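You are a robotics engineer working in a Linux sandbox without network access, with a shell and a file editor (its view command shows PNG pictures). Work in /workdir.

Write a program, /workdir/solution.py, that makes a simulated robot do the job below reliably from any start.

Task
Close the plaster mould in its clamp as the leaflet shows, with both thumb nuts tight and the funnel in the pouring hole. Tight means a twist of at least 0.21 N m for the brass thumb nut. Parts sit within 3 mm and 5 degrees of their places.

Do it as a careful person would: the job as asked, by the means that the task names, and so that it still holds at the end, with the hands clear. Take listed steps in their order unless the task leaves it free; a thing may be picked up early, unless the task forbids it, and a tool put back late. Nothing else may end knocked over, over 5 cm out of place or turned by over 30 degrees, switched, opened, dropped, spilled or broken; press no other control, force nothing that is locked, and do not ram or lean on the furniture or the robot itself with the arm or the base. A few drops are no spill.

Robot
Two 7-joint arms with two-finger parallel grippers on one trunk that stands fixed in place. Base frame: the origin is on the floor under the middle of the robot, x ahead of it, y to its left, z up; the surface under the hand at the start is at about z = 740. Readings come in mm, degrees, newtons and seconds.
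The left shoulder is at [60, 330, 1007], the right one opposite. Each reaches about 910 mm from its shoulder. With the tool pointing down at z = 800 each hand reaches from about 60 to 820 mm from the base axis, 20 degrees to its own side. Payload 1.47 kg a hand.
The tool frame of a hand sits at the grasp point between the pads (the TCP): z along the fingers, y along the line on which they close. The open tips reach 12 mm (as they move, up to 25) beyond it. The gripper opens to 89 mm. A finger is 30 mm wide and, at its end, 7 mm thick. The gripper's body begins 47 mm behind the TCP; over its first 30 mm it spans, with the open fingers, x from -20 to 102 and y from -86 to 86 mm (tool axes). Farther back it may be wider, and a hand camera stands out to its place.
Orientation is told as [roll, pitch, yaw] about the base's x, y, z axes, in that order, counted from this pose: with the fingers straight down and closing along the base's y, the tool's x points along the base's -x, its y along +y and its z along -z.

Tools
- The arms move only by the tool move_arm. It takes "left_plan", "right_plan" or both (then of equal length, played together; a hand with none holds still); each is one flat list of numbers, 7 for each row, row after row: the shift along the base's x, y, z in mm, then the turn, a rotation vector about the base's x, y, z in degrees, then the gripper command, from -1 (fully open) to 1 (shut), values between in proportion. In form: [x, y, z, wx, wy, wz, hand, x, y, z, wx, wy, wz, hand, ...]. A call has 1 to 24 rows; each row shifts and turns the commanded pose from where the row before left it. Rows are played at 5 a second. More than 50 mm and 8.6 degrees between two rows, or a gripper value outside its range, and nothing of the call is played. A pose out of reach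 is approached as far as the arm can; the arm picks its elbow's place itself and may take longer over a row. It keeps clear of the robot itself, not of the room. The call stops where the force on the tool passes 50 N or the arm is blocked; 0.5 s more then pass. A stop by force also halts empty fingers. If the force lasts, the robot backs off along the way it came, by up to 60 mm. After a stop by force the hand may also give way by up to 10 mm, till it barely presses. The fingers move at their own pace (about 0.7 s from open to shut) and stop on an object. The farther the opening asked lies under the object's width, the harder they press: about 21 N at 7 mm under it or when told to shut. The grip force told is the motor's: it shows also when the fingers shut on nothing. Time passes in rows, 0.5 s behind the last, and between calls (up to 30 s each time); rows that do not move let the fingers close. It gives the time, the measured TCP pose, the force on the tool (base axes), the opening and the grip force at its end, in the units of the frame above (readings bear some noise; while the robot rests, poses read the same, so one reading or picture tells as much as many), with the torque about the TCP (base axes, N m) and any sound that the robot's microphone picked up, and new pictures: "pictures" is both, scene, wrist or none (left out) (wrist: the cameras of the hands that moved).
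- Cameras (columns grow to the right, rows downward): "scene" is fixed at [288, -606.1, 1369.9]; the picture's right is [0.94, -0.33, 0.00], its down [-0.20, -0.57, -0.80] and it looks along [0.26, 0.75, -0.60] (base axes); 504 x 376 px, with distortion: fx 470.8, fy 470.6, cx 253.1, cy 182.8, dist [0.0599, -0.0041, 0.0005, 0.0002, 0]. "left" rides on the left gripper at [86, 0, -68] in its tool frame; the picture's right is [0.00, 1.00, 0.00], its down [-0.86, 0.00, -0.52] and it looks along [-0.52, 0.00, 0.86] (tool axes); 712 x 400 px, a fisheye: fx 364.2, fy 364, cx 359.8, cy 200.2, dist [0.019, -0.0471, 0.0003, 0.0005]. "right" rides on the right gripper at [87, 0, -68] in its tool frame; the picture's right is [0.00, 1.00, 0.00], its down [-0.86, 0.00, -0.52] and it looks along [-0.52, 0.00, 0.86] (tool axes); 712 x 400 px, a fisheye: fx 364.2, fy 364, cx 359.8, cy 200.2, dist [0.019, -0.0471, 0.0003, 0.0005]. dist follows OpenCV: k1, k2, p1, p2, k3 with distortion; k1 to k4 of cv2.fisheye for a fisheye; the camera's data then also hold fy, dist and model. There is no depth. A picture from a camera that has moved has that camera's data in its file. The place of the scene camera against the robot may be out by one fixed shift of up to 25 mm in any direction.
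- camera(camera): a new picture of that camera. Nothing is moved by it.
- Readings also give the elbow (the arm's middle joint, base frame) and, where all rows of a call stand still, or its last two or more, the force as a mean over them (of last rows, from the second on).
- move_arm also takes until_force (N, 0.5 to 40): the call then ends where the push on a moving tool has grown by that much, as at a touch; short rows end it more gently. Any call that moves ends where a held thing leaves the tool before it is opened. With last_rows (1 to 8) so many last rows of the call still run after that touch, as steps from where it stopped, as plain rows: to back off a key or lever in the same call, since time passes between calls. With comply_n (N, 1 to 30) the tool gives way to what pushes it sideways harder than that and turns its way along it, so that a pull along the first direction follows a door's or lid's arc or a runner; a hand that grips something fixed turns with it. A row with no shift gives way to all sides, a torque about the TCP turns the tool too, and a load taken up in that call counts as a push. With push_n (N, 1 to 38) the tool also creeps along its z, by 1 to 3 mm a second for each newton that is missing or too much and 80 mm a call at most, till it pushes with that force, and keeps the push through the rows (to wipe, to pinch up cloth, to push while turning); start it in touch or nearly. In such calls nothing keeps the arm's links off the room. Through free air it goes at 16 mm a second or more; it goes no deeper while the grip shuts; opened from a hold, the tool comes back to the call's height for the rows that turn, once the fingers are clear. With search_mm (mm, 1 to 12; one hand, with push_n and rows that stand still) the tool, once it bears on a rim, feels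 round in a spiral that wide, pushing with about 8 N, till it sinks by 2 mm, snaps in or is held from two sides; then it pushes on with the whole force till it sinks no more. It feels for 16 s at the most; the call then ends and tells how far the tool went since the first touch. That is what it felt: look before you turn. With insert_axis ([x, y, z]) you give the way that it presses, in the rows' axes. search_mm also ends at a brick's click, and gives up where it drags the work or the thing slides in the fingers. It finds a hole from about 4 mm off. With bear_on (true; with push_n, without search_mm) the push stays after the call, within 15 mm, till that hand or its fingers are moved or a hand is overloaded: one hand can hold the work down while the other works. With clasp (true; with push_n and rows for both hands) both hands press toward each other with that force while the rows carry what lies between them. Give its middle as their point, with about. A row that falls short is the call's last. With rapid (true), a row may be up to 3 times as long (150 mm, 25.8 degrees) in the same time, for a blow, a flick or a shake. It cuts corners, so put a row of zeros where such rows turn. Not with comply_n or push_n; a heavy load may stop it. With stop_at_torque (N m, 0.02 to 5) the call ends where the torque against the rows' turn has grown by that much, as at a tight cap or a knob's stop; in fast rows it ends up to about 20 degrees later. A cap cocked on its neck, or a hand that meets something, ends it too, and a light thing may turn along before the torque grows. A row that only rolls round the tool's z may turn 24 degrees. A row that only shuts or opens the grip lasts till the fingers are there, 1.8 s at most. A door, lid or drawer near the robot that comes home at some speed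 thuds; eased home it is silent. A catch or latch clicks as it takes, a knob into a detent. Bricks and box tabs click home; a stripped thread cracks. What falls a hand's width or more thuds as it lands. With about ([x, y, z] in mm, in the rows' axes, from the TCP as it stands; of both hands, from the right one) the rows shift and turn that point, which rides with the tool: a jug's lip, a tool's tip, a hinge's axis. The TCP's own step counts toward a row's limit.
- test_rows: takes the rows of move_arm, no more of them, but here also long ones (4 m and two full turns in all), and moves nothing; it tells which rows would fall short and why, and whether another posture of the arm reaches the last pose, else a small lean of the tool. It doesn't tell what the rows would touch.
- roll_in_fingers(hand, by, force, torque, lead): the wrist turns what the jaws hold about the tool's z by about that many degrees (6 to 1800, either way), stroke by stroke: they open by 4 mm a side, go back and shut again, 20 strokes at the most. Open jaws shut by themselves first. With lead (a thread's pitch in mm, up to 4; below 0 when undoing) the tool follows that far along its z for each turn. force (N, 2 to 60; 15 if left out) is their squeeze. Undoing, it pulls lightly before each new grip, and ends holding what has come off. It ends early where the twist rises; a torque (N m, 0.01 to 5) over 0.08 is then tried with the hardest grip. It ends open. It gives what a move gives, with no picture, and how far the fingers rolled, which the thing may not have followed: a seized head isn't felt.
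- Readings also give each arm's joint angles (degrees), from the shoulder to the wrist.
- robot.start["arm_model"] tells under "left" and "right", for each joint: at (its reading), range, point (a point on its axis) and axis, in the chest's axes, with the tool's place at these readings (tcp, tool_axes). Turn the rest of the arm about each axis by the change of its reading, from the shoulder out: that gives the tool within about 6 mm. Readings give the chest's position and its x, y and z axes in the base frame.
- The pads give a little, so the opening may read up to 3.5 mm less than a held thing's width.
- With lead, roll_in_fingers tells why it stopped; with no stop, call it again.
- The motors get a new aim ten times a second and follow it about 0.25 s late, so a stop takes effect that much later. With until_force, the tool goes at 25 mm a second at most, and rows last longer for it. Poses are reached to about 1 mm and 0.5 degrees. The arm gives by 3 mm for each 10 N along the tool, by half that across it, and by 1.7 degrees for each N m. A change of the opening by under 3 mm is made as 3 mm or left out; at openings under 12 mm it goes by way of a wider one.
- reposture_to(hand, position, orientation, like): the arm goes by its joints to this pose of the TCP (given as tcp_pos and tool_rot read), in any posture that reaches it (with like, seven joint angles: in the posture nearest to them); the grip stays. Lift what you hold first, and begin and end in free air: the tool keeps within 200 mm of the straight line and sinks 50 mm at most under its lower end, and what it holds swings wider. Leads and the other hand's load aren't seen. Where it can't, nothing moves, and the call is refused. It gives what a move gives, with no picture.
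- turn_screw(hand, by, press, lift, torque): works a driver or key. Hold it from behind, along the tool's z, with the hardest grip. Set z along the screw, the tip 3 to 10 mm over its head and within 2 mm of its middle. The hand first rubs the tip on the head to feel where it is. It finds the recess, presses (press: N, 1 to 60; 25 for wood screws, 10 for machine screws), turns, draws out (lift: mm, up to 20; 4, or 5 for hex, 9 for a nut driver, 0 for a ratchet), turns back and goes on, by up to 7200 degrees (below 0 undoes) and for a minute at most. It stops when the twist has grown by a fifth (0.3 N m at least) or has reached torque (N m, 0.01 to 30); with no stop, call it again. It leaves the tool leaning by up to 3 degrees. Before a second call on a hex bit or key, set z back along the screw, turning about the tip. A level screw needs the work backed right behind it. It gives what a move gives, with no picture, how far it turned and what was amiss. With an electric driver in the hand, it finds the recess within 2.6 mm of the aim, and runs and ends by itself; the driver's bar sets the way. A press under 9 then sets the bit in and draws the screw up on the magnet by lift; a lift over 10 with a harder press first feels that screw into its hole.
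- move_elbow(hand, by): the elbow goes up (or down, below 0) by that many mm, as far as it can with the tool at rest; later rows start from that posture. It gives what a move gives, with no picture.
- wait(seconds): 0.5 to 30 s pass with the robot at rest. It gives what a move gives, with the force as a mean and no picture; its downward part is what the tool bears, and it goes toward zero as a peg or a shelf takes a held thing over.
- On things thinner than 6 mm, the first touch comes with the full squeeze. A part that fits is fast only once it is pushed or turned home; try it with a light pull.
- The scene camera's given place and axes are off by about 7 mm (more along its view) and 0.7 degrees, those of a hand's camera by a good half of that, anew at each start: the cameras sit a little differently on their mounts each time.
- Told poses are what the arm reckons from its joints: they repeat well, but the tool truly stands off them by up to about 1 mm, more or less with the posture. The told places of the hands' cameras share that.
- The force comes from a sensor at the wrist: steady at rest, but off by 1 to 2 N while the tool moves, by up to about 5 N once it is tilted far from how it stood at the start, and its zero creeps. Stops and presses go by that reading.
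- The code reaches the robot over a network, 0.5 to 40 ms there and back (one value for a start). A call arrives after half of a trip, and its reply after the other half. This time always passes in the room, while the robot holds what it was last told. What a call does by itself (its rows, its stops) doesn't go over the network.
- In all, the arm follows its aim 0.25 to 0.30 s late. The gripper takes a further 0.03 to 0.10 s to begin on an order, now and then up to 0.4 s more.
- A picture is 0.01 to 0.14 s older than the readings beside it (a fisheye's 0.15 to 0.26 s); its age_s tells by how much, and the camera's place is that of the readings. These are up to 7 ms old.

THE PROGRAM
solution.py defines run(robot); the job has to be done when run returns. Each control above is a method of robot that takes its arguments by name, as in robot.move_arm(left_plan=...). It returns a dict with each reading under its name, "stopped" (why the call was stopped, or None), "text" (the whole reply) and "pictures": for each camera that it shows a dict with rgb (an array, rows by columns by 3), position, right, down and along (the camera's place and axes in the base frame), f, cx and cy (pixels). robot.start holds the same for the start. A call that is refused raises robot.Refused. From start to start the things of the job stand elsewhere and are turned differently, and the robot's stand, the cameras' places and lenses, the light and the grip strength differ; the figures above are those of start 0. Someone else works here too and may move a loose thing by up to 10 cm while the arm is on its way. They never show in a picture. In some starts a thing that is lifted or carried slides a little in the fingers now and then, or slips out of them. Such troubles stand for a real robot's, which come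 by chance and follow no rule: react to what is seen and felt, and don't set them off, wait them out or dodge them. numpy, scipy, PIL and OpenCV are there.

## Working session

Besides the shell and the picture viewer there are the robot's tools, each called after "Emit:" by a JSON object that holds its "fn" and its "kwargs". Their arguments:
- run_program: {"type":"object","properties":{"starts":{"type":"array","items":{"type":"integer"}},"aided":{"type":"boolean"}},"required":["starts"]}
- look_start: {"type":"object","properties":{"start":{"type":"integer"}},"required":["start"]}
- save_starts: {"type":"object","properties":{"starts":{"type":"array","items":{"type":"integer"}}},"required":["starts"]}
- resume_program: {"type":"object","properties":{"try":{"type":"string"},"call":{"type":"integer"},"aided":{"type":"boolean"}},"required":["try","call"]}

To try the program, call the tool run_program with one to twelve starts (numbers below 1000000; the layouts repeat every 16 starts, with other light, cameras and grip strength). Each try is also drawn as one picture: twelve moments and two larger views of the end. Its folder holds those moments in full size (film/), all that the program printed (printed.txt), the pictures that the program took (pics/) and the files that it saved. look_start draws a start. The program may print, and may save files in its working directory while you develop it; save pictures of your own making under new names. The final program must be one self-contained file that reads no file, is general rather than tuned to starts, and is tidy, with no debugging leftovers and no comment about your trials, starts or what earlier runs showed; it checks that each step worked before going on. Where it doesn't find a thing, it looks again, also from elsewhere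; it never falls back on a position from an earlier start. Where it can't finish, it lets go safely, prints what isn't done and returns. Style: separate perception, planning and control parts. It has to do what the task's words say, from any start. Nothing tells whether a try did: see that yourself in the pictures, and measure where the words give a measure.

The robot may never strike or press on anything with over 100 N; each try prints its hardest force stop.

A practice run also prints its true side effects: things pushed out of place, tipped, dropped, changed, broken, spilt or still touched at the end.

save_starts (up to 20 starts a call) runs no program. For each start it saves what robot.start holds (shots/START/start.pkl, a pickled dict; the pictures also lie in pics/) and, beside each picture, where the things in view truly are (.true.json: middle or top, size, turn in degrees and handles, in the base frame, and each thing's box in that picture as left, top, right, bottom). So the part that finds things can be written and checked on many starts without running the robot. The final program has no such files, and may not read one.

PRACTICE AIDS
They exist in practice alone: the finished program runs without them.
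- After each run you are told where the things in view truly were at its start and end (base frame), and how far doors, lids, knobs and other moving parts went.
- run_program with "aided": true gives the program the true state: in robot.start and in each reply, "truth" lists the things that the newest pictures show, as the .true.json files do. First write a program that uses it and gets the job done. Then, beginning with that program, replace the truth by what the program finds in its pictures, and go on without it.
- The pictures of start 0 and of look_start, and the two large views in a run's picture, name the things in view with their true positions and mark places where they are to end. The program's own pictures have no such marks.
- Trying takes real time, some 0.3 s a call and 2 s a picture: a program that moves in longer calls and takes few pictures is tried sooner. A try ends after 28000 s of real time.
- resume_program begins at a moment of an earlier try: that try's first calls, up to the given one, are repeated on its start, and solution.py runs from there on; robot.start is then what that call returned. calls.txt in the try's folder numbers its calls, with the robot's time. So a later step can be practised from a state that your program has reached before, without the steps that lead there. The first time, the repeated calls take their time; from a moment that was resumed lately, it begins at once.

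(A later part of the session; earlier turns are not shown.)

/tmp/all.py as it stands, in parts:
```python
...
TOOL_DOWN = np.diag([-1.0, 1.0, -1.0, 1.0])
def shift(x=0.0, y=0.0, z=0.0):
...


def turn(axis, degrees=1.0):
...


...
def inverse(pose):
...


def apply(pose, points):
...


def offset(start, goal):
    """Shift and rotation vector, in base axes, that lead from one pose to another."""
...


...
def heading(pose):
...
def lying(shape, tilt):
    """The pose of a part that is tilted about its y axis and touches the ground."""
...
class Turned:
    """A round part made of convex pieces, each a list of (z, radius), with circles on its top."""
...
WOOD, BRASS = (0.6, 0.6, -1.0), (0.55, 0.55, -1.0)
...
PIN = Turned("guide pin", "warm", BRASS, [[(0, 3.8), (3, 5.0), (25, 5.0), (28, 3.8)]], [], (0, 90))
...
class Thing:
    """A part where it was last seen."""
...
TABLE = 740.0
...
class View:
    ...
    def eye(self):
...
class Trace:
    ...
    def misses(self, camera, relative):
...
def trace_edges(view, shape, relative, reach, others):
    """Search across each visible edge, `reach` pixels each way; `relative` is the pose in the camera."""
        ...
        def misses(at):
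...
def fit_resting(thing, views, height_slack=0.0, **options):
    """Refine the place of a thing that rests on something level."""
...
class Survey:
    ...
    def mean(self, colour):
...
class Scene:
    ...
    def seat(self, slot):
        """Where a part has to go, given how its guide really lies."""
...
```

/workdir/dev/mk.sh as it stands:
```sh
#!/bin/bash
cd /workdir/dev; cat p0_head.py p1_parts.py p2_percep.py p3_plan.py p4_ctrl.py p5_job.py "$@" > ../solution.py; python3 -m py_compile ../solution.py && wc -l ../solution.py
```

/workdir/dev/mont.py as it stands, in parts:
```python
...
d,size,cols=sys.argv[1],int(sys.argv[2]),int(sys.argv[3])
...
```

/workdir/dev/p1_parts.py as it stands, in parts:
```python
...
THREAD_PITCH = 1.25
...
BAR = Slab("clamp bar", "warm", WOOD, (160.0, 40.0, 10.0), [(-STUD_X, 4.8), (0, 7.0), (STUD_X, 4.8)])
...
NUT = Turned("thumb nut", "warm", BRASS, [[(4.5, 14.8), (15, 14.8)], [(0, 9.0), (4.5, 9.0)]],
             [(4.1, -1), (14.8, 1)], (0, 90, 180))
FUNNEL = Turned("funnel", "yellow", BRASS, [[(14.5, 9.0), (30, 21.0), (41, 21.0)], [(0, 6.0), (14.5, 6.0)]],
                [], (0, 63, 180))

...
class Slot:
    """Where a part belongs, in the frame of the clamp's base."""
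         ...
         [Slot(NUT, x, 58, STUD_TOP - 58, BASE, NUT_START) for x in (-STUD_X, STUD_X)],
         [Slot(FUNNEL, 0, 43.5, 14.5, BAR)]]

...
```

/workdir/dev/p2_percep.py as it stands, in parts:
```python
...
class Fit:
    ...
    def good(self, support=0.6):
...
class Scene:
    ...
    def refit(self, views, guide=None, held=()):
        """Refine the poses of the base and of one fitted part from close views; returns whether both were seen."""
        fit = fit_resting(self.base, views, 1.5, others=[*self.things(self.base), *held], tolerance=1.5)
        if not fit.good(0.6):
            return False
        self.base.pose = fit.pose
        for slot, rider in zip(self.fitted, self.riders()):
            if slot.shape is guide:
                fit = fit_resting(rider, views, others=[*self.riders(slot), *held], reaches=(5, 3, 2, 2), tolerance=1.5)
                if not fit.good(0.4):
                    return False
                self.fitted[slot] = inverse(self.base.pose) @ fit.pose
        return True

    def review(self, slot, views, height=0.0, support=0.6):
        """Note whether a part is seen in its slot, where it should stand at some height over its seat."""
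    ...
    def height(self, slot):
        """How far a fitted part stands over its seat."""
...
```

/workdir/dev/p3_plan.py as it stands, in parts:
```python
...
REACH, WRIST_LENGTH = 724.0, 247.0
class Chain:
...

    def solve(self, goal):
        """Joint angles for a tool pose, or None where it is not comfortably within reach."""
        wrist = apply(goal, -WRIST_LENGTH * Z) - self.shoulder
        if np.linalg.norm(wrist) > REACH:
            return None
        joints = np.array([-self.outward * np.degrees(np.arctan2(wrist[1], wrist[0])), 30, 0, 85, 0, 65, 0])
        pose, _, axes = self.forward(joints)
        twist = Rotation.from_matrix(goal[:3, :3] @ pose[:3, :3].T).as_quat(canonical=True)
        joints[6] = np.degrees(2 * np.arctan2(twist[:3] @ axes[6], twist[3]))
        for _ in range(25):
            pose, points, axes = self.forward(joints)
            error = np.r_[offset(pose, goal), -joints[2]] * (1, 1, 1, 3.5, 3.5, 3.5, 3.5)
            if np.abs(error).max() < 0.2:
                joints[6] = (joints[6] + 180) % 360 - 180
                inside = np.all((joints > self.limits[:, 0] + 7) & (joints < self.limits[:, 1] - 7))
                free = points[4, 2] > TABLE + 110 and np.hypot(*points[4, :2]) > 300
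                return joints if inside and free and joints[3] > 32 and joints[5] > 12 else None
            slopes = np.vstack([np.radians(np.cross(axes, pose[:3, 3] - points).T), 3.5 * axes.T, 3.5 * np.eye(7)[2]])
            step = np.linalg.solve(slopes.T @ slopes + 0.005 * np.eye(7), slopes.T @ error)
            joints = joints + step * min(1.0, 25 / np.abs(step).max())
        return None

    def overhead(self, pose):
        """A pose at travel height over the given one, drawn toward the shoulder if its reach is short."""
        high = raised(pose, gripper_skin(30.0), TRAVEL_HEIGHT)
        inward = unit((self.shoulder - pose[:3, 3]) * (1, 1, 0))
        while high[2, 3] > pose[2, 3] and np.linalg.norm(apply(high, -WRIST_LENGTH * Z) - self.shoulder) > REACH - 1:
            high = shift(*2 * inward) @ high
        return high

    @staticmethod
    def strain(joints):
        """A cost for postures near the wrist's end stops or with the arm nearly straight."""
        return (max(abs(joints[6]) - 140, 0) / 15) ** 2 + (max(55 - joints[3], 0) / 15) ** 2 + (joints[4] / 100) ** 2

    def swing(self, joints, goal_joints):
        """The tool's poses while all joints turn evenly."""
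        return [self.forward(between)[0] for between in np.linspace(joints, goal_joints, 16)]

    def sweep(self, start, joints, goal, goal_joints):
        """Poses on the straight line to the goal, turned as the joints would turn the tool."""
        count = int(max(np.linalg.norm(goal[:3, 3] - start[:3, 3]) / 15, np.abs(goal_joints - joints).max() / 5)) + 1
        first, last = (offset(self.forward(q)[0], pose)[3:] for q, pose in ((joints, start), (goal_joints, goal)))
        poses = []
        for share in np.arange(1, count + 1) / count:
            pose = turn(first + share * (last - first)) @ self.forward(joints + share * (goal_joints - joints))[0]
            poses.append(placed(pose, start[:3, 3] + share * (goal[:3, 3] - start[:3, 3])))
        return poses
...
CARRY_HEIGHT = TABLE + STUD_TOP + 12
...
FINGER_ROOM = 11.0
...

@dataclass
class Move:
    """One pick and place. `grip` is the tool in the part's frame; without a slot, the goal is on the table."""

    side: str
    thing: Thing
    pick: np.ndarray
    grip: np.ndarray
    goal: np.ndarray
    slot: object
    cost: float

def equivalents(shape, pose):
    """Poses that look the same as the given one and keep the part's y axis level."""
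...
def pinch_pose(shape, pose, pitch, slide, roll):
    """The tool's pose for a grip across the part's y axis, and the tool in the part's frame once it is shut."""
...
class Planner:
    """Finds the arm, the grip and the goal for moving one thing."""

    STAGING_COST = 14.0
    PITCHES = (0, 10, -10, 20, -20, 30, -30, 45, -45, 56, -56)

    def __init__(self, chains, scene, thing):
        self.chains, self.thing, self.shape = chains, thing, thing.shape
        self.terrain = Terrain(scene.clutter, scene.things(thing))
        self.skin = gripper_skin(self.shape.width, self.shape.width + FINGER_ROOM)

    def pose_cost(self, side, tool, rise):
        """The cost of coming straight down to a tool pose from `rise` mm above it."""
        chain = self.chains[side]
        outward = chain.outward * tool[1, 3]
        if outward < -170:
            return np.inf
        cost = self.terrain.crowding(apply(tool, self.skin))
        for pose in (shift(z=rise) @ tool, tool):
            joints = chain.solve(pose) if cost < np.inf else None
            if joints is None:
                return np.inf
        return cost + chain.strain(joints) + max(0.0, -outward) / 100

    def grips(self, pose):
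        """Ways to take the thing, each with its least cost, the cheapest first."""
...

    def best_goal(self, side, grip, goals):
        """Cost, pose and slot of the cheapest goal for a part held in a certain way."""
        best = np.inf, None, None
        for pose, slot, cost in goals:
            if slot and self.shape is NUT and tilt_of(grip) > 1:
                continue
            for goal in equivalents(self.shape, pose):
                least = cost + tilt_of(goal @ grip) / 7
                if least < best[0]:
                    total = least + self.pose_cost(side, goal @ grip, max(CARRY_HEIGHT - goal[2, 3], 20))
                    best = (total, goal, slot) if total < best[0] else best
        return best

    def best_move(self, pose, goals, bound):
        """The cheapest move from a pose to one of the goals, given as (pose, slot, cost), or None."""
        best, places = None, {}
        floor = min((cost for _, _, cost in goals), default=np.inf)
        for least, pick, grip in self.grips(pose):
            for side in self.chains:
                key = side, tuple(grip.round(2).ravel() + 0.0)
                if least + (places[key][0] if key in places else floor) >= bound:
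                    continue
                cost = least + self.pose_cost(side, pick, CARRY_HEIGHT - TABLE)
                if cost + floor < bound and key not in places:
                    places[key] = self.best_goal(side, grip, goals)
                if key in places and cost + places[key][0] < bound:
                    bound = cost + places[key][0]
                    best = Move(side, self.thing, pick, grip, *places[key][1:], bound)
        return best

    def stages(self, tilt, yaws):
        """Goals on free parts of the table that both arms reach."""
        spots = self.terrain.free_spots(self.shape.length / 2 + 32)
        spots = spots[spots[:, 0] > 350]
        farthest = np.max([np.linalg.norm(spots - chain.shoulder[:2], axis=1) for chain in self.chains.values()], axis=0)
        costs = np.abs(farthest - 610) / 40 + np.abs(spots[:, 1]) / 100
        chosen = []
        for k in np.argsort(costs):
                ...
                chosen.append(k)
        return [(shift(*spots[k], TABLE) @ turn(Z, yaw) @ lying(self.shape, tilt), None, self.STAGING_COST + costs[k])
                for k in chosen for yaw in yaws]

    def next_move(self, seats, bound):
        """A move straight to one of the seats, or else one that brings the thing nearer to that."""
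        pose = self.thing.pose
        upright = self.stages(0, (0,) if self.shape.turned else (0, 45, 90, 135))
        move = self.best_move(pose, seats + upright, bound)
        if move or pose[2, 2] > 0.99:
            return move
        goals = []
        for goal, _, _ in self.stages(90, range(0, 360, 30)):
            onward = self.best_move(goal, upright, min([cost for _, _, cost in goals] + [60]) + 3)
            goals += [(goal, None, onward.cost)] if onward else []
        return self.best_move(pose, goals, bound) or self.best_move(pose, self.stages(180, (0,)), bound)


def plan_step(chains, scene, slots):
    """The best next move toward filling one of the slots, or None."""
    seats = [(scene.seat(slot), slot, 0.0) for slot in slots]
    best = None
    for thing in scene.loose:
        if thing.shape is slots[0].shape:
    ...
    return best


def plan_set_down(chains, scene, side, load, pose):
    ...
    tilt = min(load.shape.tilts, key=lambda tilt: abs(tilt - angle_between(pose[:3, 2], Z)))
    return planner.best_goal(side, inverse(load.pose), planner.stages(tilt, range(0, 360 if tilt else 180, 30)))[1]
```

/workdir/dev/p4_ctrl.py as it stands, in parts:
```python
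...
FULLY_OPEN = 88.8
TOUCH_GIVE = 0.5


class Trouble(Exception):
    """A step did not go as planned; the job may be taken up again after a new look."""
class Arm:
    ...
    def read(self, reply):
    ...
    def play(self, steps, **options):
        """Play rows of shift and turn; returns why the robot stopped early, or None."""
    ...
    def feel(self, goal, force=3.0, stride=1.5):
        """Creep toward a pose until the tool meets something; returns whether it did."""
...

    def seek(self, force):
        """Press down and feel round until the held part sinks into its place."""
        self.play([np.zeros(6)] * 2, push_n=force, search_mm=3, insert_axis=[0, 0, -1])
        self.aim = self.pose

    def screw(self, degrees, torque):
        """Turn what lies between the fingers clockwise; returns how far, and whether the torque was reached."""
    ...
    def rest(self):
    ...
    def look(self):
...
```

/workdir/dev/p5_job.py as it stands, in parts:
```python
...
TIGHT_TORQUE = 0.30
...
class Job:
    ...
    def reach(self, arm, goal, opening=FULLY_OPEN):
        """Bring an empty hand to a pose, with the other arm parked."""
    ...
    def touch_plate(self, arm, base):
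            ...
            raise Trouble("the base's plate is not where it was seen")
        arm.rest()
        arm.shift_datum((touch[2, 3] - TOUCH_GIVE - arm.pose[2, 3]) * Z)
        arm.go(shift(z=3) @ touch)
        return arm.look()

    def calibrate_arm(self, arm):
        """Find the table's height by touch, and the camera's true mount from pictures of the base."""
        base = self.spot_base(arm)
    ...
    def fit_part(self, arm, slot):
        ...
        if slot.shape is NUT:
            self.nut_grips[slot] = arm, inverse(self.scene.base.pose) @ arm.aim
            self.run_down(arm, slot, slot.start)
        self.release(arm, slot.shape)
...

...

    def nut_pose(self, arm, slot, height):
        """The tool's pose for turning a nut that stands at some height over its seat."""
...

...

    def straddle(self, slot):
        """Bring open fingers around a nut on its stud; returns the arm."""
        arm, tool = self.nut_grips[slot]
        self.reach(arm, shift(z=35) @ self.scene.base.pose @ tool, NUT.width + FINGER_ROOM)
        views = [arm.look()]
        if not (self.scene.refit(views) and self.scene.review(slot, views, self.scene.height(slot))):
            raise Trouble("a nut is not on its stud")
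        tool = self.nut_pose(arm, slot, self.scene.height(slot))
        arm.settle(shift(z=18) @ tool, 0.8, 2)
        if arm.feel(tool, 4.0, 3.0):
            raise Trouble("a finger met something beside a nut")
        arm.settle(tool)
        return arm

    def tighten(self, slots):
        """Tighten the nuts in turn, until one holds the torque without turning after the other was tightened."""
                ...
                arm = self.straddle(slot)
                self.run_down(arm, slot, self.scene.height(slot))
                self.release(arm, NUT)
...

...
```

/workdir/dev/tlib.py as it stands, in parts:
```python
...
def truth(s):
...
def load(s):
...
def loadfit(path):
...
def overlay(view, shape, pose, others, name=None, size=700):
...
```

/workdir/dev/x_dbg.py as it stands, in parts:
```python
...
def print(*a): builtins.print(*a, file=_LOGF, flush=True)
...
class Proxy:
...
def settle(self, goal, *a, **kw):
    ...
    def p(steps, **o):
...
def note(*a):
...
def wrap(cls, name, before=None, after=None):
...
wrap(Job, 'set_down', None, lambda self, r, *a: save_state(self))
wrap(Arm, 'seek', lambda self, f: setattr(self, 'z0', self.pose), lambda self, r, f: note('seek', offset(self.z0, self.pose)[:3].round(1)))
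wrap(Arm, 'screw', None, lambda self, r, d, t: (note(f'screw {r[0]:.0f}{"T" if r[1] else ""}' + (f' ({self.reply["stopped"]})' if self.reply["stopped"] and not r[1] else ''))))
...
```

Emit:
{"fn": "resume_program", "kwargs": {"try": "runs/021_start12", "call": 140}}

```text
start 12: the program ran to its end; ended at 281 s after 75 calls; force stops 0; side effects: mould pin is still touched; picture: runs/022_start12/film.png
truly, at the start (base frame, mm): mould clamp base middle [501.0, 16.0, 774.0], turned 9.0 degrees; blue mould half middle [415.0, 152.0, 749.0], turned -116.0 degrees; pink mould half middle [583.0, -173.0, 749.0], turned -166.0 degrees; clamp bar middle [678.0, -234.0, 745.0], turned -90.0 degrees; brass guide pin middle [704.0, 330.0, 754.0], turned 136.0 degrees; brass guide pin middle [641.0, 322.0, 754.0], turned 8.0 degrees; small yellow funnel middle [707.0, 90.0, 760.0], turned -11.0 degrees; brass thumb nut middle [389.0, -86.0, 747.0], turned 119.0 degrees; brass thumb nut middle [632.0, -5.0, 747.0], turned -157.0 degrees; pin holder middle [635.0, 205.0, 750.0], turned -90.0 degrees; short upright panel middle [532.0, -465.0, 778.0], turned -90.0 degrees; short upright panel middle [574.0, -465.0, 778.0], turned -90.0 degrees; short upright panel middle [616.0, -465.0, 778.0], turned -90.0 degrees; panel holder middle [595.0, -465.0, 748.0], turned -90.0 degrees; long back panel middle [658.0, -465.0, 778.0], turned -90.0 degrees
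truly, at the end (base frame, mm): mould clamp base middle [501.0, 16.0, 774.0], turned 9.0 degrees; blue mould half middle [501.0, 17.0, 761.0], turned 9.0 degrees; pink mould half middle [583.0, -173.0, 749.0], turned -166.0 degrees; clamp bar middle [678.0, -234.0, 745.0], turned -90.0 degrees; brass guide pin middle [468.0, 12.0, 792.0], turned 56.0 degrees; brass guide pin middle [641.0, 322.0, 754.0], turned 8.0 degrees; small yellow funnel middle [707.0, 90.0, 760.0], turned -11.0 degrees; brass thumb nut middle [389.0, -86.0, 747.0], turned 119.0 degrees; brass thumb nut middle [632.0, -5.0, 747.0], turned -157.0 degrees; pin holder middle [635.0, 205.0, 750.0], turned -90.0 degrees; short upright panel middle [532.0, -465.0, 778.0], turned -90.0 degrees; short upright panel middle [574.0, -465.0, 778.0], turned -90.0 degrees; mould leaflet middle [860.0, 6.0, 873.0], turned -92.0 degrees; short upright panel middle [616.0, -465.0, 778.0], turned -90.0 degrees; panel holder middle [595.0, -465.0, 748.0], turned -90.0 degrees; long back panel middle [658.0, -465.0, 778.0], turned -90.0 degrees
A 0.9,0 feel (0.2 -0.5 10.2) push (1.1 -0.6 -0.1 -0.0 -0.1 0.0) F(-2.6 0.7 7.7) 2s None
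B 0.9,0 feel (0.9 -0.6 0.1)
A 0,-0.9 feel (0.4 -0.2 0.0)
B 0,-0.9 feel (-0.4 -0.7 0.2)
A -1.4,0 feel (-1.1 0.1 2.0) push (-0.7 -0.2 -0.2 0.0 -0.4 0.1) F(-1.5 1.7 9.1) 2s None
B -1.4,0 feel (-1.5 -0.1 9.9) push (-0.2 -0.5 -0.2 -0.0 -0.2 0.2) F(0.4 1.2 6.8) 2s None
A 0,1.4 feel (-0.4 1.0 10.2) push (0.7 0.9 -0.3 -0.3 0.2 0.2) F(-2.5 1.6 9.4) 2s None
B 0,1.4 feel (0.3 1.2 -0.1)
[ 0.14  0.83 -0.17 -0.01  0.03  0.24]
```

```bash
cd /workdir/dev; python3 mont.py ../runs/021_start12 460 3 f098 f099 f100 f101 f102 f125; python3 - <<'E'
exec(open('/workdir/dev/tlib.py').read())
for s in (0,5):
  for t in truth(s):
    if 'funnel' in t['name'] or 'nut' in t['name']: print(t)
E
```

```text
{'name': 'small yellow funnel', 'centre': [552.0, 191.0, 760.0], 'size': [42.0, 42.0, 41.0], 'yaw': -139.0, 'tilt': 0, 'foot_top_z': [740.0, 781.0], 'box': [365, 215, 397, 247]}
{'name': 'brass thumb nut', 'centre': [433.0, -46.0, 747.0], 'size': [30.0, 30.0, 15.0], 'yaw': -1.0, 'tilt': 0, 'foot_top_z': [740.0, 755.0], 'box': [185, 132, 210, 157]}
{'name': 'brass thumb nut', 'centre': [726.0, -140.0, 747.0], 'size': [30.0, 30.0, 15.0], 'yaw': 28.0, 'tilt': 0, 'foot_top_z': [740.0, 755.0]}
{'name': 'small yellow funnel', 'centre': [531.0, 220.0, 754.0], 'size': [42.0, 42.0, 41.0], 'yaw': -151.0, 'tilt': 62, 'foot_top_z': [722.0, 786.0], 'box': [370, 166, 410, 207]}
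{'name': 'brass thumb nut', 'centre': [674.0, 230.0, 747.0], 'size': [30.0, 30.0, 15.0], 'yaw': -151.0, 'tilt': 0, 'foot_top_z': [740.0, 755.0], 'box': [379, 275, 403, 297]}
{'name': 'brass thumb nut', 'centre': [762.0, 48.0, 747.0], 'size': [30.0, 30.0, 15.0], 'yaw': 59.0, 'tilt': 0, 'foot_top_z': [740.0, 755.0], 'box': [254, 316, 276, 334]}
```

View /tmp/m.png

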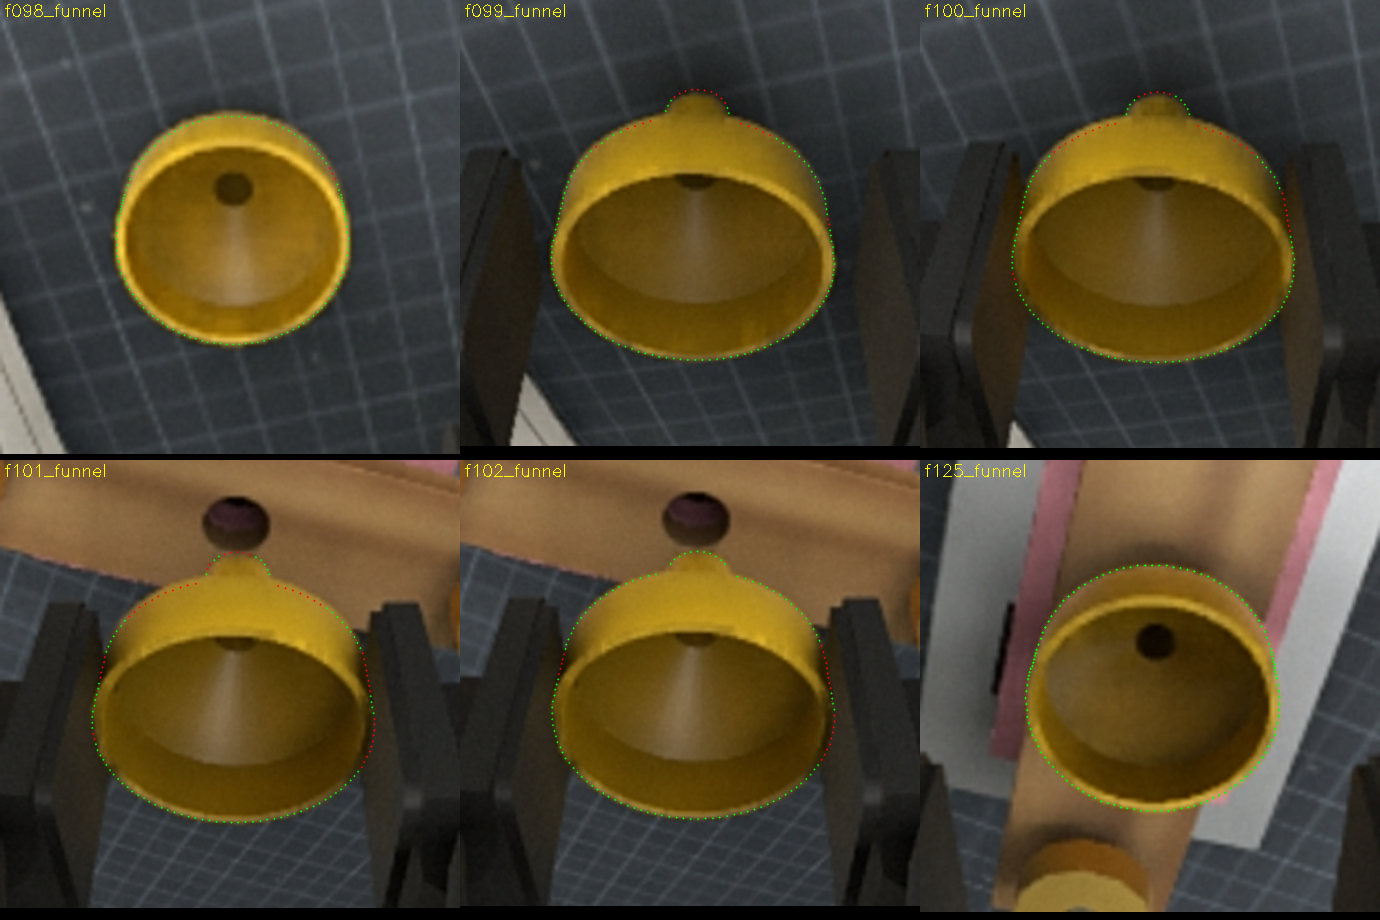

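```bash
cd /workdir/dev; cat > t_shape.py <<'E'
exec(open('/workdir/dev/tlib.py').read())
from scipy.optimize import minimize
def cost(shape, items, show=False):
    tot=0
    for views,pose,others,hs in items:
        fit=fit_resting(Thing(shape,pose),views,hs,reaches=(4,3,2),others=others,tolerance=1.5)
        for v in views:
            rel=inverse(v.pose)@fit.pose; tr=trace_edges(v,shape,rel,3,others); m=tr.misses(v.camera,rel)[tr.found]
            tot+=np.mean(np.log1p((m/0.7)**2))
        if show: print(fit.pose[:3,3],round(fit.support,2),np.mean(m).round(2))
    return tot
R='/workdir/runs/021_start12/'
def item(names,hs=0.0):
    ds=[loadfit(R+n+'.pkl') for n in names]; p=ds[0]['fit'].copy(); p[2,3]=740; p[:3,:3]=np.eye(3)
    return [d['v'] for d in ds],p,[],hs
items=[item(['f098_funnel','f099_funnel','f100_funnel'],1.0),item(['f113_funnel','f114_funnel','f115_funnel'],1.0)] if 0 else None
import glob
fs=[f.split('/')[-1][:-4] for f in sorted(glob.glob(R+'f*funnel.pkl'))]; print(fs)
items=[item(fs[:3],1.0)]
k=[i for i,f in enumerate(fs) if f>'f111'][0]; items.append(item(fs[k:k+3],1.0))
def mk(p): return Turned("funnel","yellow",BRASS,[[(14.5,9.0),(p[0],p[1]),(41,p[1])],[(0,p[2]),(2.5,p[3]),(14.5,p[3])]],[],(0,))
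p0=np.array([30,21,6,6.]); print(cost(mk(p0),items,True))
r=minimize(lambda p:cost(mk(p),items),[29,21,5,6],method='Nelder-Mead',options=dict(initial_simplex=np.array([29,21,5,6])+np.vstack([np.zeros(4),np.diag([-1,.3,-.6,.3])]),maxfev=90)); print(r.x,r.fun); cost(mk(r.x),items,True)
ims=[]
for views,pose,o,hs in items:
    fit=fit_resting(Thing(mk(r.x),pose),views,hs,reaches=(4,3,2),tolerance=1.5)
    for k,v in enumerate(views[1:]): overlay(v,mk(r.x),fit.pose,[],f'/tmp/s{len(ims)}.png'); ims.append(0)
E
python3 t_shape.py; python3 mont.py /tmp 600 2 s0 s1 s2 s3
```

```text
['f098_funnel', 'f099_funnel', 'f100_funnel', 'f101_funnel', 'f102_funnel', 'f105_funnel', 'f106_funnel', 'f109_funnel', 'f110_funnel', 'f112_funnel', 'f113_funnel', 'f114_funnel', 'f115_funnel', 'f116_funnel', 'f117_funnel', 'f120_funnel', 'f121_funnel', 'f125_funnel']
[705.44  88.81 740.81] 0.82 0.09
[499.7   10.45 740.01] 0.06 0.47
6.551268201039891
[29.12 21.04  4.92  6.26] 5.590230372387416
[705.54  89.06 740.56] 0.94 0.1
[500.12  10.17 740.  ] 0.06 0.44
```

View /tmp/m.png

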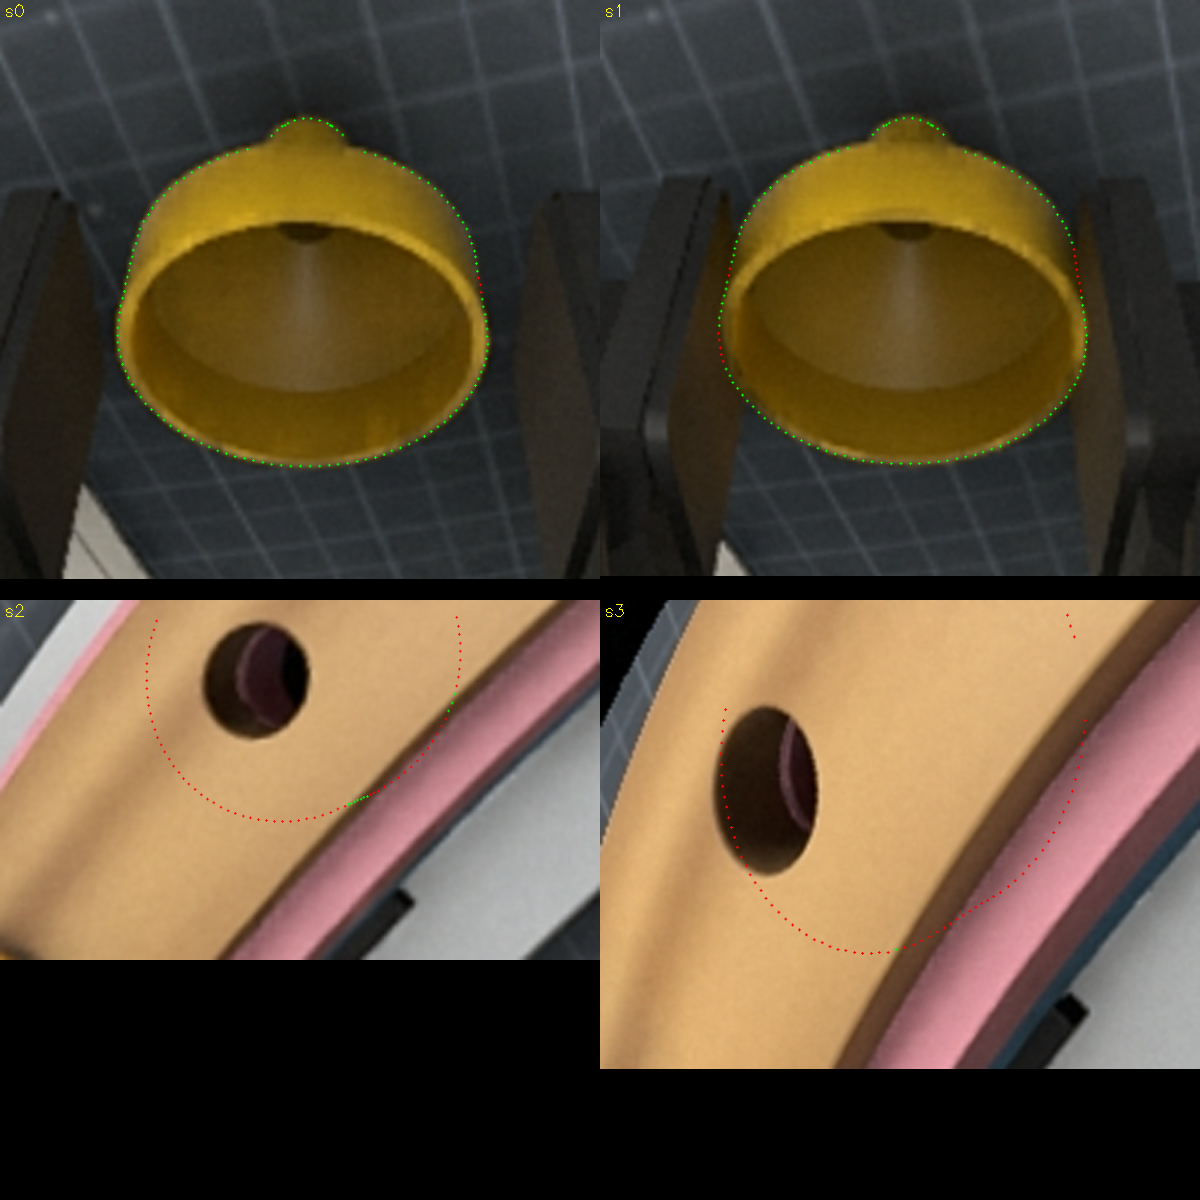

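```bash
cd /workdir/dev; python3 - <<'E'
s=open('p1_parts.py').read()
s=s.replace('''[[(14.5, 9.0), (30, 21.0), (41, 21.0)], [(0, 6.0), (14.5, 6.0)]],
                [], (0, 63, 180))''','''[[(15, 9.0), (29, 21.0), (41, 21.0)], [(0, 5.0), (2.5, 6.3), (15, 6.3)]],
                [], (0, 62, 180))''').replace("Slot(FUNNEL, 0, 43.5, 14.5, BAR)","Slot(FUNNEL, 0, 43, 15, BAR)")
open('p1_parts.py','w').write(s)
s=open('p2_percep.py').read()
s=s.replace('''                if not fit.good(0.4):
                    return False
                self.fitted[slot] = inverse(self.base.pose) @ fit.pose
''','''                if fit.good(0.7):
                    self.fitted[slot] = inverse(self.base.pose) @ fit.pose
''').replace("from close views; returns whether both were seen.","from close views; returns whether the base was seen.")
open('p2_percep.py','w').write(s)
s=open('p4_ctrl.py').read()
s=s.replace('''    def seek(self, force):
        """Press down and feel round until the held part sinks into its place."""
        self.play([np.zeros(6)] * 2, push_n=force, search_mm=3, insert_axis=[0, 0, -1])
        self.aim = self.pose
''','''    def press(self, rows=8, **options):
        """Press the held part straight down."""
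        stopped = self.play([np.zeros(6)] * rows, push_n=PRESS_FORCE, insert_axis=[0, 0, -1], **options)
        self.aim = self.pose
        if self.opening < 3:
            raise Trouble(f"the {self.side} arm was {stopped}")

    def seek(self):
        """Press down and feel round until the held part sinks into its place."""
        self.press(2, search_mm=3)
''').replace("TOUCH_GIVE = 0.5\n","TOUCH_GIVE = 0.5\nPRESS_FORCE = 8.0\n")
open('p4_ctrl.py','w').write(s)
s=open('p5_job.py').read()
s=s.replace('''            arm.rest()
            room = slot.entry - slot.start
            if arm.pose[2, 3] - home > min(room / 2, 2.5):
                arm.seek(8)
            if arm.pose[2, 3] - home < min(0.6 * room, 4.0):
                return
''','''            arm.press()
            room = slot.entry - slot.start
            if arm.pose[2, 3] - home > min(room / 2, 3.0):
                arm.seek()
            if arm.pose[2, 3] - home < min(room / 2, 4.0):
                return
''')
i=s.index('    def nut_pose'); j=s.index('    def straddle')
s=s[:i]+'''    @staticmethod
    def run_down(arm, height):
        """Spin a nut down until it just meets the bar, which then stays level while the other one goes on."""
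        while height > 0.4:
            rolled, tight = arm.screw((height - 0.2) / THREAD_PITCH * 360, TIGHT_TORQUE)
            if tight or rolled < 6:
                return
            height -= rolled / 360 * THREAD_PITCH

'''+s[j:]
s=s.replace("self.run_down(arm, slot, slot.start)","self.run_down(arm, slot.start)").replace("self.run_down(arm, slot, self.scene.height(slot))","self.run_down(arm, self.scene.height(slot))")
s=s.replace('''            self.nut_grips[slot] = arm, inverse(self.scene.base.pose) @ arm.aim
''','''            self.nut_grips[slot] = arm, heading(inverse(self.scene.base.pose) @ arm.aim @ TOOL_DOWN)
''')
i=s.index('    def straddle'); j=s.index('    def tighten')
s=s[:i]+'''    def straddle(self, slot):
        """Bring open fingers around a nut on its stud; returns the arm."""
        arm, yaw = self.nut_grips[slot]
        self.reach(arm, shift(z=40) @ plan_nut_grip(self.scene, slot, yaw), NUT.width + FINGER_ROOM)
        views = [arm.look()]
        if not (self.scene.refit(views) and self.scene.review(slot, views, self.scene.height(slot))):
            raise Trouble("a nut is not on its stud")
        tool = plan_nut_grip(self.scene, slot, yaw)
        arm.settle(shift(z=18) @ tool, 0.8, 2)
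        if arm.feel(tool, 4.0, 3.0):
            raise Trouble("a finger met something beside a nut")
        arm.settle(tool)
        return arm

'''+s[j:]
open('p5_job.py','w').write(s)
s=open('p3_plan.py').read()
s+='''

def plan_nut_grip(scene, slot, yaw):
    """The tool's pose for turning a nut on its stud, at some yaw against the base."""
    nut = scene.base.pose @ shift(z=max(scene.height(slot), 0.0) + 0.5) @ slot.pose @ turn(Z, yaw)
    return pinch_pose(NUT, nut, 0, 0, 0)[0]
'''
open('p3_plan.py','w').write(s)
s=open('x_dbg.py').read()
s=s.replace("wrap(Arm, 'seek', lambda self, f: setattr(self, 'z0', self.pose), lambda self, r, f: note(","wrap(Arm, 'press', lambda self, *a, **k: setattr(self, 'z1', self.pose), lambda self, r, *a, **k: print('   press', offset(self.z1, self.pose), self.force, self.reply['stopped']))\nwrap(Arm, 'seek', lambda self: setattr(self, 'z0', self.pose), lambda self, r: note(")
open('x_dbg.py','w').write(s)
E
python3 -m cProfile -s cumtime t_plan.py 3 | head -30 | cut -c1-220
```

```text
3: blue r c0 | pin r c3 t10/10 | pin l c28 STAGE[672.   0.] up0.0 | pin l c28 t56/34 STAGE[528.  72.] up1.0[  12.   54.    0.   81.   72.   59. -127.][22. 59.  0. 60. 12. 93. 19.] | pin l c1 | pink r c0 | bar r c0 | nut 
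         51659551 function calls (51643457 primitive calls) in 124.257 seconds

   Ordered by: cumulative time

   ncalls  tottime  percall  cumtime  percall filename:lineno(function)
    401/1    0.005    0.000  124.295  124.295 {built-in method builtins.exec}
        1    0.001    0.001  124.294  124.294 t_plan.py:1(<module>)
       10    0.004    0.000  123.861   12.386 all:1080(plan_step)
       12    0.005    0.000  123.729   10.311 all:1066(next_move)
      158    0.155    0.001  123.666    0.783 all:1036(best_move)
     3727    2.158    0.001  101.881    0.027 all:1023(best_goal)
   538258    1.557    0.000   99.683    0.000 all:1002(pose_cost)
   504330    0.407    0.000   58.323    0.000 all:903(crowding)
   532597   16.449    0.000   57.840    0.000 all:898(headroom)
    13655    2.334    0.000   22.496    0.002 all:817(solve)
   532833   20.501    0.000   20.501    0.000 all:546(cells_of)
  1070372    1.033    0.000   18.476    0.000 fromnumeric.py:2241(clip)
  1144761    0.600    0.000   17.541    0.000 fromnumeric.py:51(_wrapfunc)
  1070372   15.310    0.000   15.969    0.000 _methods.py:98(_clip)
   545751   15.540    0.000   15.655    0.000 all:48(apply)
   532597    0.225    0.000   15.318    0.000 {method 'clip' of 'numpy.ndarray' objects}
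   537775    0.622    0.000   13.252    0.000 all:982(tilt_of)
   537775    2.269    0.000   12.630    0.000 all:77(angle_between)
  1084302    2.712    0.000    8.100    0.000 all:69(unit)
    61665    1.876    0.000    7.436    0.000 all:52(offset)
    22724    0.894    0.000    7.120    0.000 all:946(equivalents)
   556778    1.706    0.000    6.395    0.000 all:30(turn)
    74341    5.683    0.000    5.916    0.000 all:807(forward)
  1099192    3.216    0.000    5.385    0.000 _linalg.py:2623(norm)
```

```bash
cd /workdir/dev; python3 - <<'E'
s=open('p3_plan.py').read()
i=s.index('    def best_goal'); j=s.index('    def best_move')
s=s[:i]+'''    def goals(self, pose, slot=None, cost=0.0):
        return [Goal(same, slot, cost) for same in equivalents(self.shape, pose)]

    def best_goal(self, side, grip, goals, bound=np.inf):
        """The cheapest goal for a part held in a certain way, with its full cost."""
        best = Goal(None, None, bound)
        tools = np.array([goal.pose for goal in goals]).reshape(-1, 4, 4) @ grip
        tilts = np.degrees(np.arccos(np.clip(-tools[:, 2, 2], -1, 1)))
        leasts = np.array([goal.cost for goal in goals]) + tilts / 7
        for k in np.argsort(leasts, kind="stable"):
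            goal = goals[k]
            if leasts[k] < best.cost and tilts[k] < (1 if goal.slot and self.shape is NUT else self.MOST_TILT):
                cost = leasts[k] + self.pose_cost(side, tools[k], max(CARRY_HEIGHT - goal.pose[2, 3], 20))
                best = Goal(goal.pose, goal.slot, cost) if cost < best.cost else best
        return best

'''+s[j:]
i=s.index('    def best_move'); j=s.index('    def stages')
s=s[:i]+'''    def best_move(self, pose, goals, bound):
        """The cheapest move from a pose to one of the goals, or None if all cost more than the bound."""
        best, places = None, {}
        floor = min((goal.cost for goal in goals), default=np.inf)
        for least, pick, grip in self.grips(pose):
            for side in self.chains:
                key = side, tuple(grip.round(2).ravel() + 0.0)
                if least + (places[key].cost if key in places else floor) >= bound:
                    continue
                cost = least + self.pose_cost(side, pick, CARRY_HEIGHT - TABLE)
                if cost + floor < bound and key not in places:
                    places[key] = self.best_goal(side, grip, goals, bound)
                if key in places and cost + places[key].cost < bound and places[key].pose is not None:
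                    bound = cost + places[key].cost
                    best = Move(side, self.thing, pick, grip, places[key].pose, places[key].slot, bound)
        return best

'''+s[j:]
s=s.replace('''        return [(shift(*spots[k], TABLE) @ turn(Z, yaw) @ lying(self.shape, tilt), None, self.STAGING_COST + costs[k])
                for k in chosen for yaw in yaws]
''','''        rest = lying(self.shape, tilt)
        return [goal for k in chosen for yaw in yaws
                for goal in self.goals(shift(*spots[k], TABLE) @ turn(Z, yaw) @ rest, None, self.STAGING_COST + costs[k])]
''')
i=s.index('    def next_move'); j=s.index('def plan_step')
s=s[:i]+'''    def next_move(self, seats, bound):
        """A move straight to one of the seats, given by slot, or else one that brings the thing nearer to that."""
        pose = self.thing.pose
        upright = self.stages(0, (0,) if self.shape.turned else (0, 45, 90, 135))
        goals = [goal for slot, seat in seats.items() for goal in self.goals(seat, slot)]
        move = self.best_move(pose, goals + upright, bound)
        if move or pose[2, 2] > 0.99:
            return move
        goals = []
        for goal in self.stages(90, range(0, 360, 30)):
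            if goal.pose[2, 0] < 0 or self.shape is not PIN:
                onward = self.best_move(goal.pose, upright, min([goal.cost for goal in goals] + [60]) + 3)
                goals += [Goal(goal.pose, None, onward.cost)] if onward else []
        return self.best_move(pose, goals, bound) or self.best_move(pose, self.stages(180, (0,)), bound)


'''+s[j:]
s=s.replace("    seats = [(scene.seat(slot), slot, 0.0) for slot in slots]\n","    seats = {slot: scene.seat(slot) for slot in slots}\n")
s=s.replace('''    STAGING_COST = 14.0
''','''    STAGING_COST = 14.0
    MOST_TILT = 60.0
''')
s=s.replace('''@dataclass
class Move:''','''@dataclass
class Goal:
    """A pose for a part: in a slot, or else on the table."""

    pose: np.ndarray
    slot: object
    cost: float


@dataclass
class Move:''')
s=s.replace('''        if outward < -170:
            return np.inf
''','''        if outward < -170 or not chain.spans(tool):
            return np.inf
''')
s=s.replace('''    def solve(self, goal):
        """Joint angles for a tool pose, or None where it is not comfortably within reach."""
        wrist = apply(goal, -WRIST_LENGTH * Z) - self.shoulder
        if np.linalg.norm(wrist) > REACH:
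            return None
''','''    def spans(self, tool, margin=0.0):
        return np.linalg.norm(apply(tool, -WRIST_LENGTH * Z) - self.shoulder) < REACH - margin

    def solve(self, goal):
        """Joint angles for a tool pose, or None where it is not comfortably within reach."""
        if not self.spans(goal):
            return None
        wrist = apply(goal, -WRIST_LENGTH * Z) - self.shoulder
''').replace("while high[2, 3] > pose[2, 3] and np.linalg.norm(apply(high, -WRIST_LENGTH * Z) - self.shoulder) > REACH - 1:","while high[2, 3] > pose[2, 3] and not self.spans(high, 1.0):")
s=s.replace("planner.stages(tilt, range(0, 360 if tilt else 180, 30)))[1]","planner.stages(tilt, range(0, 360 if tilt else 180, 30))).pose")
open('p3_plan.py','w').write(s)
E
sed -n '/^def equivalents/,/^def aligned/p' p3_plan.py
```

```text
def equivalents(shape, pose):
    """Poses that look the same as the given one and keep the part's y axis level."""
    tilted = abs(pose[2, 2]) < 0.99
    poses = [pose @ turn(Z, spin) for spin in range(0, 360, 15 if shape.turned and not tilted else 180)]
    if shape is PIN and tilted:
        poses += [other @ shift(z=PIN.height) @ turn(Y, 180) for other in poses]
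    return poses


def aligned(shape, seat, pose):
```

```bash
cd /workdir/dev; python3 - <<'E'
s=open('p3_plan.py').read()
s=s.replace('''    def goals(self, pose, slot=None, cost=0.0):
        return [Goal(same, slot, cost) for same in equivalents(self.shape, pose)]
''','''    def variants(self, goals):
        return [Goal(same, goal.slot, goal.cost) for goal in goals for same in equivalents(self.shape, goal.pose)]
''')
s=s.replace('''        rest = lying(self.shape, tilt)
        return [goal for k in chosen for yaw in yaws
                for goal in self.goals(shift(*spots[k], TABLE) @ turn(Z, yaw) @ rest, None, self.STAGING_COST + costs[k])]
''','''        rest = lying(self.shape, tilt)
        return [Goal(shift(*spots[k], TABLE) @ turn(Z, yaw) @ rest, None, self.STAGING_COST + costs[k])
                for k in chosen for yaw in yaws]
''')
s=s.replace('''        best, places = None, {}
        floor''','''        best, places, goals = None, {}, self.variants(goals)
        floor''')
i=s.index('    def next_move'); j=s.index('def plan_step')
s=s[:i]+'''    def next_move(self, seats, bound):
        """A move straight to one of the seats, or else one that brings the thing nearer to that."""
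        pose = self.thing.pose
        upright = self.stages(0, (0,) if self.shape.turned else (0, 45, 90, 135))
        move = self.best_move(pose, seats + upright, bound)
        if move or pose[2, 2] > 0.99 or not self.shape.turned:
            return move
        goals = []
        for goal in self.stages(self.shape.tilts[1], range(0, 180 if self.shape is PIN else 360, 30)):
            onward = self.best_move(goal.pose, upright, min([goal.cost for goal in goals] + [60]) + 3)
            goals += [Goal(goal.pose, None, onward.cost)] if onward else []
        return self.best_move(pose, goals, bound) or self.best_move(pose, self.stages(180, (0,)), bound)


'''+s[j:]
s=s.replace("    seats = {slot: scene.seat(slot) for slot in slots}\n","    seats = [Goal(scene.seat(slot), slot, 0.0) for slot in slots]\n")
s=s.replace('''    return planner.best_goal(side, inverse(load.pose), planner.stages(tilt, range(0, 360 if tilt else 180, 30))).pose''','''    goals = planner.variants(planner.stages(tilt, range(0, 360, 30)))
    return planner.best_goal(side, inverse(load.pose), goals).pose''')
open('p3_plan.py','w').write(s)
E
python3 t_plan.py 0 1 2 3 4 5 6 7 8 9 10 11 12 13 | cut -c1-420
```

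```text
0: blue l c0 | pin l c0 | pin r c5 t10/10 | pink r c1 | bar r c1 | nut r c0 | nut l c1 | funnel l c0 | 1s
1: blue l c0 | pin l c3 t10/10 | pin l c5 t10/10 | pink r c0 | bar l c4 t10/10 | nut l c0 | nut r c1 | funnel l c0 | 2s
2: blue l c1 | pin r c0 | pin l c1 | pink r c0 | bar r c0 | nut r c0 | nut l c18 t10/10 STAGE[528.  48.] up1.0 | nut r c1 | funnel r c0 | 2s
3: blue r c0 | pin r c3 t10/10 | pin l c28 STAGE[672.   0.] up0.0 | pin l c28 t56/34 STAGE[528.  72.] up1.0[  12.   54.    0.   81.   72.   59. -127.][22. 59.  0. 60. 12. 93. 19.] | pin l c1 | pink r c0 | bar r c0 | nut l c0 | nut r c0 | funnel r c0 | 12s
4: blue l c3 | pin l c1 | pin l c1 | pink r c0 | bar r c0 | nut r c0 | nut l c2 | funnel l c1 | 2s
5: blue l c2 | pin l c0 | pin r c4 t10/10 | pink r c0 | bar r c0 | nut l c0 | nut l c18 t10/10 STAGE[504.  96.] up1.0 | nut r c1 | funnel l c9 t10/53 | 3s
6: blue l c2 | pin l c0 | pin l c0 | pink r c0 | bar r c0 | nut l c0 | nut r c0 | funnel l c0 | 2s
7: blue l c1 | pin l c0 | pin l c1 | pink r c0 | bar l c0 | nut l c0 | nut l c1 | funnel l c0 | 1s
8: blue l c2 | pin l c1 | pin l c5 t10/10 | pink r c0 | bar r c0 | nut l c0 | nut r c2 | funnel l c0 | 2s
9: blue r c2 | pin l c1 | pin l c1 | pink r c0 | bar r c0 | nut l c0 | nut l c2 | funnel r c0 | 2s
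10: blue l c2 | pin l c0 | pin l c1 | pink l c0 | bar r c0 | nut l c0 | nut r c0 | funnel l c0 | 2s
11: blue l c2 | pin l c1 | pin l c1 | pink r c0 | bar r c0 | nut r c0 | nut r c0 | funnel r c0 | 1s
12: blue l c0 | pin l c0 | pin l c0 | pink r c0 | bar r c0 | nut r c0 | nut l c0 | funnel l c0 | 2s
13: blue r c14 t30/30 | pin r c1 | pin l c4 t10/10 | pink r c0 | bar r c0 | nut l c1 | nut r c1 | funnel r c0 | 2s
```

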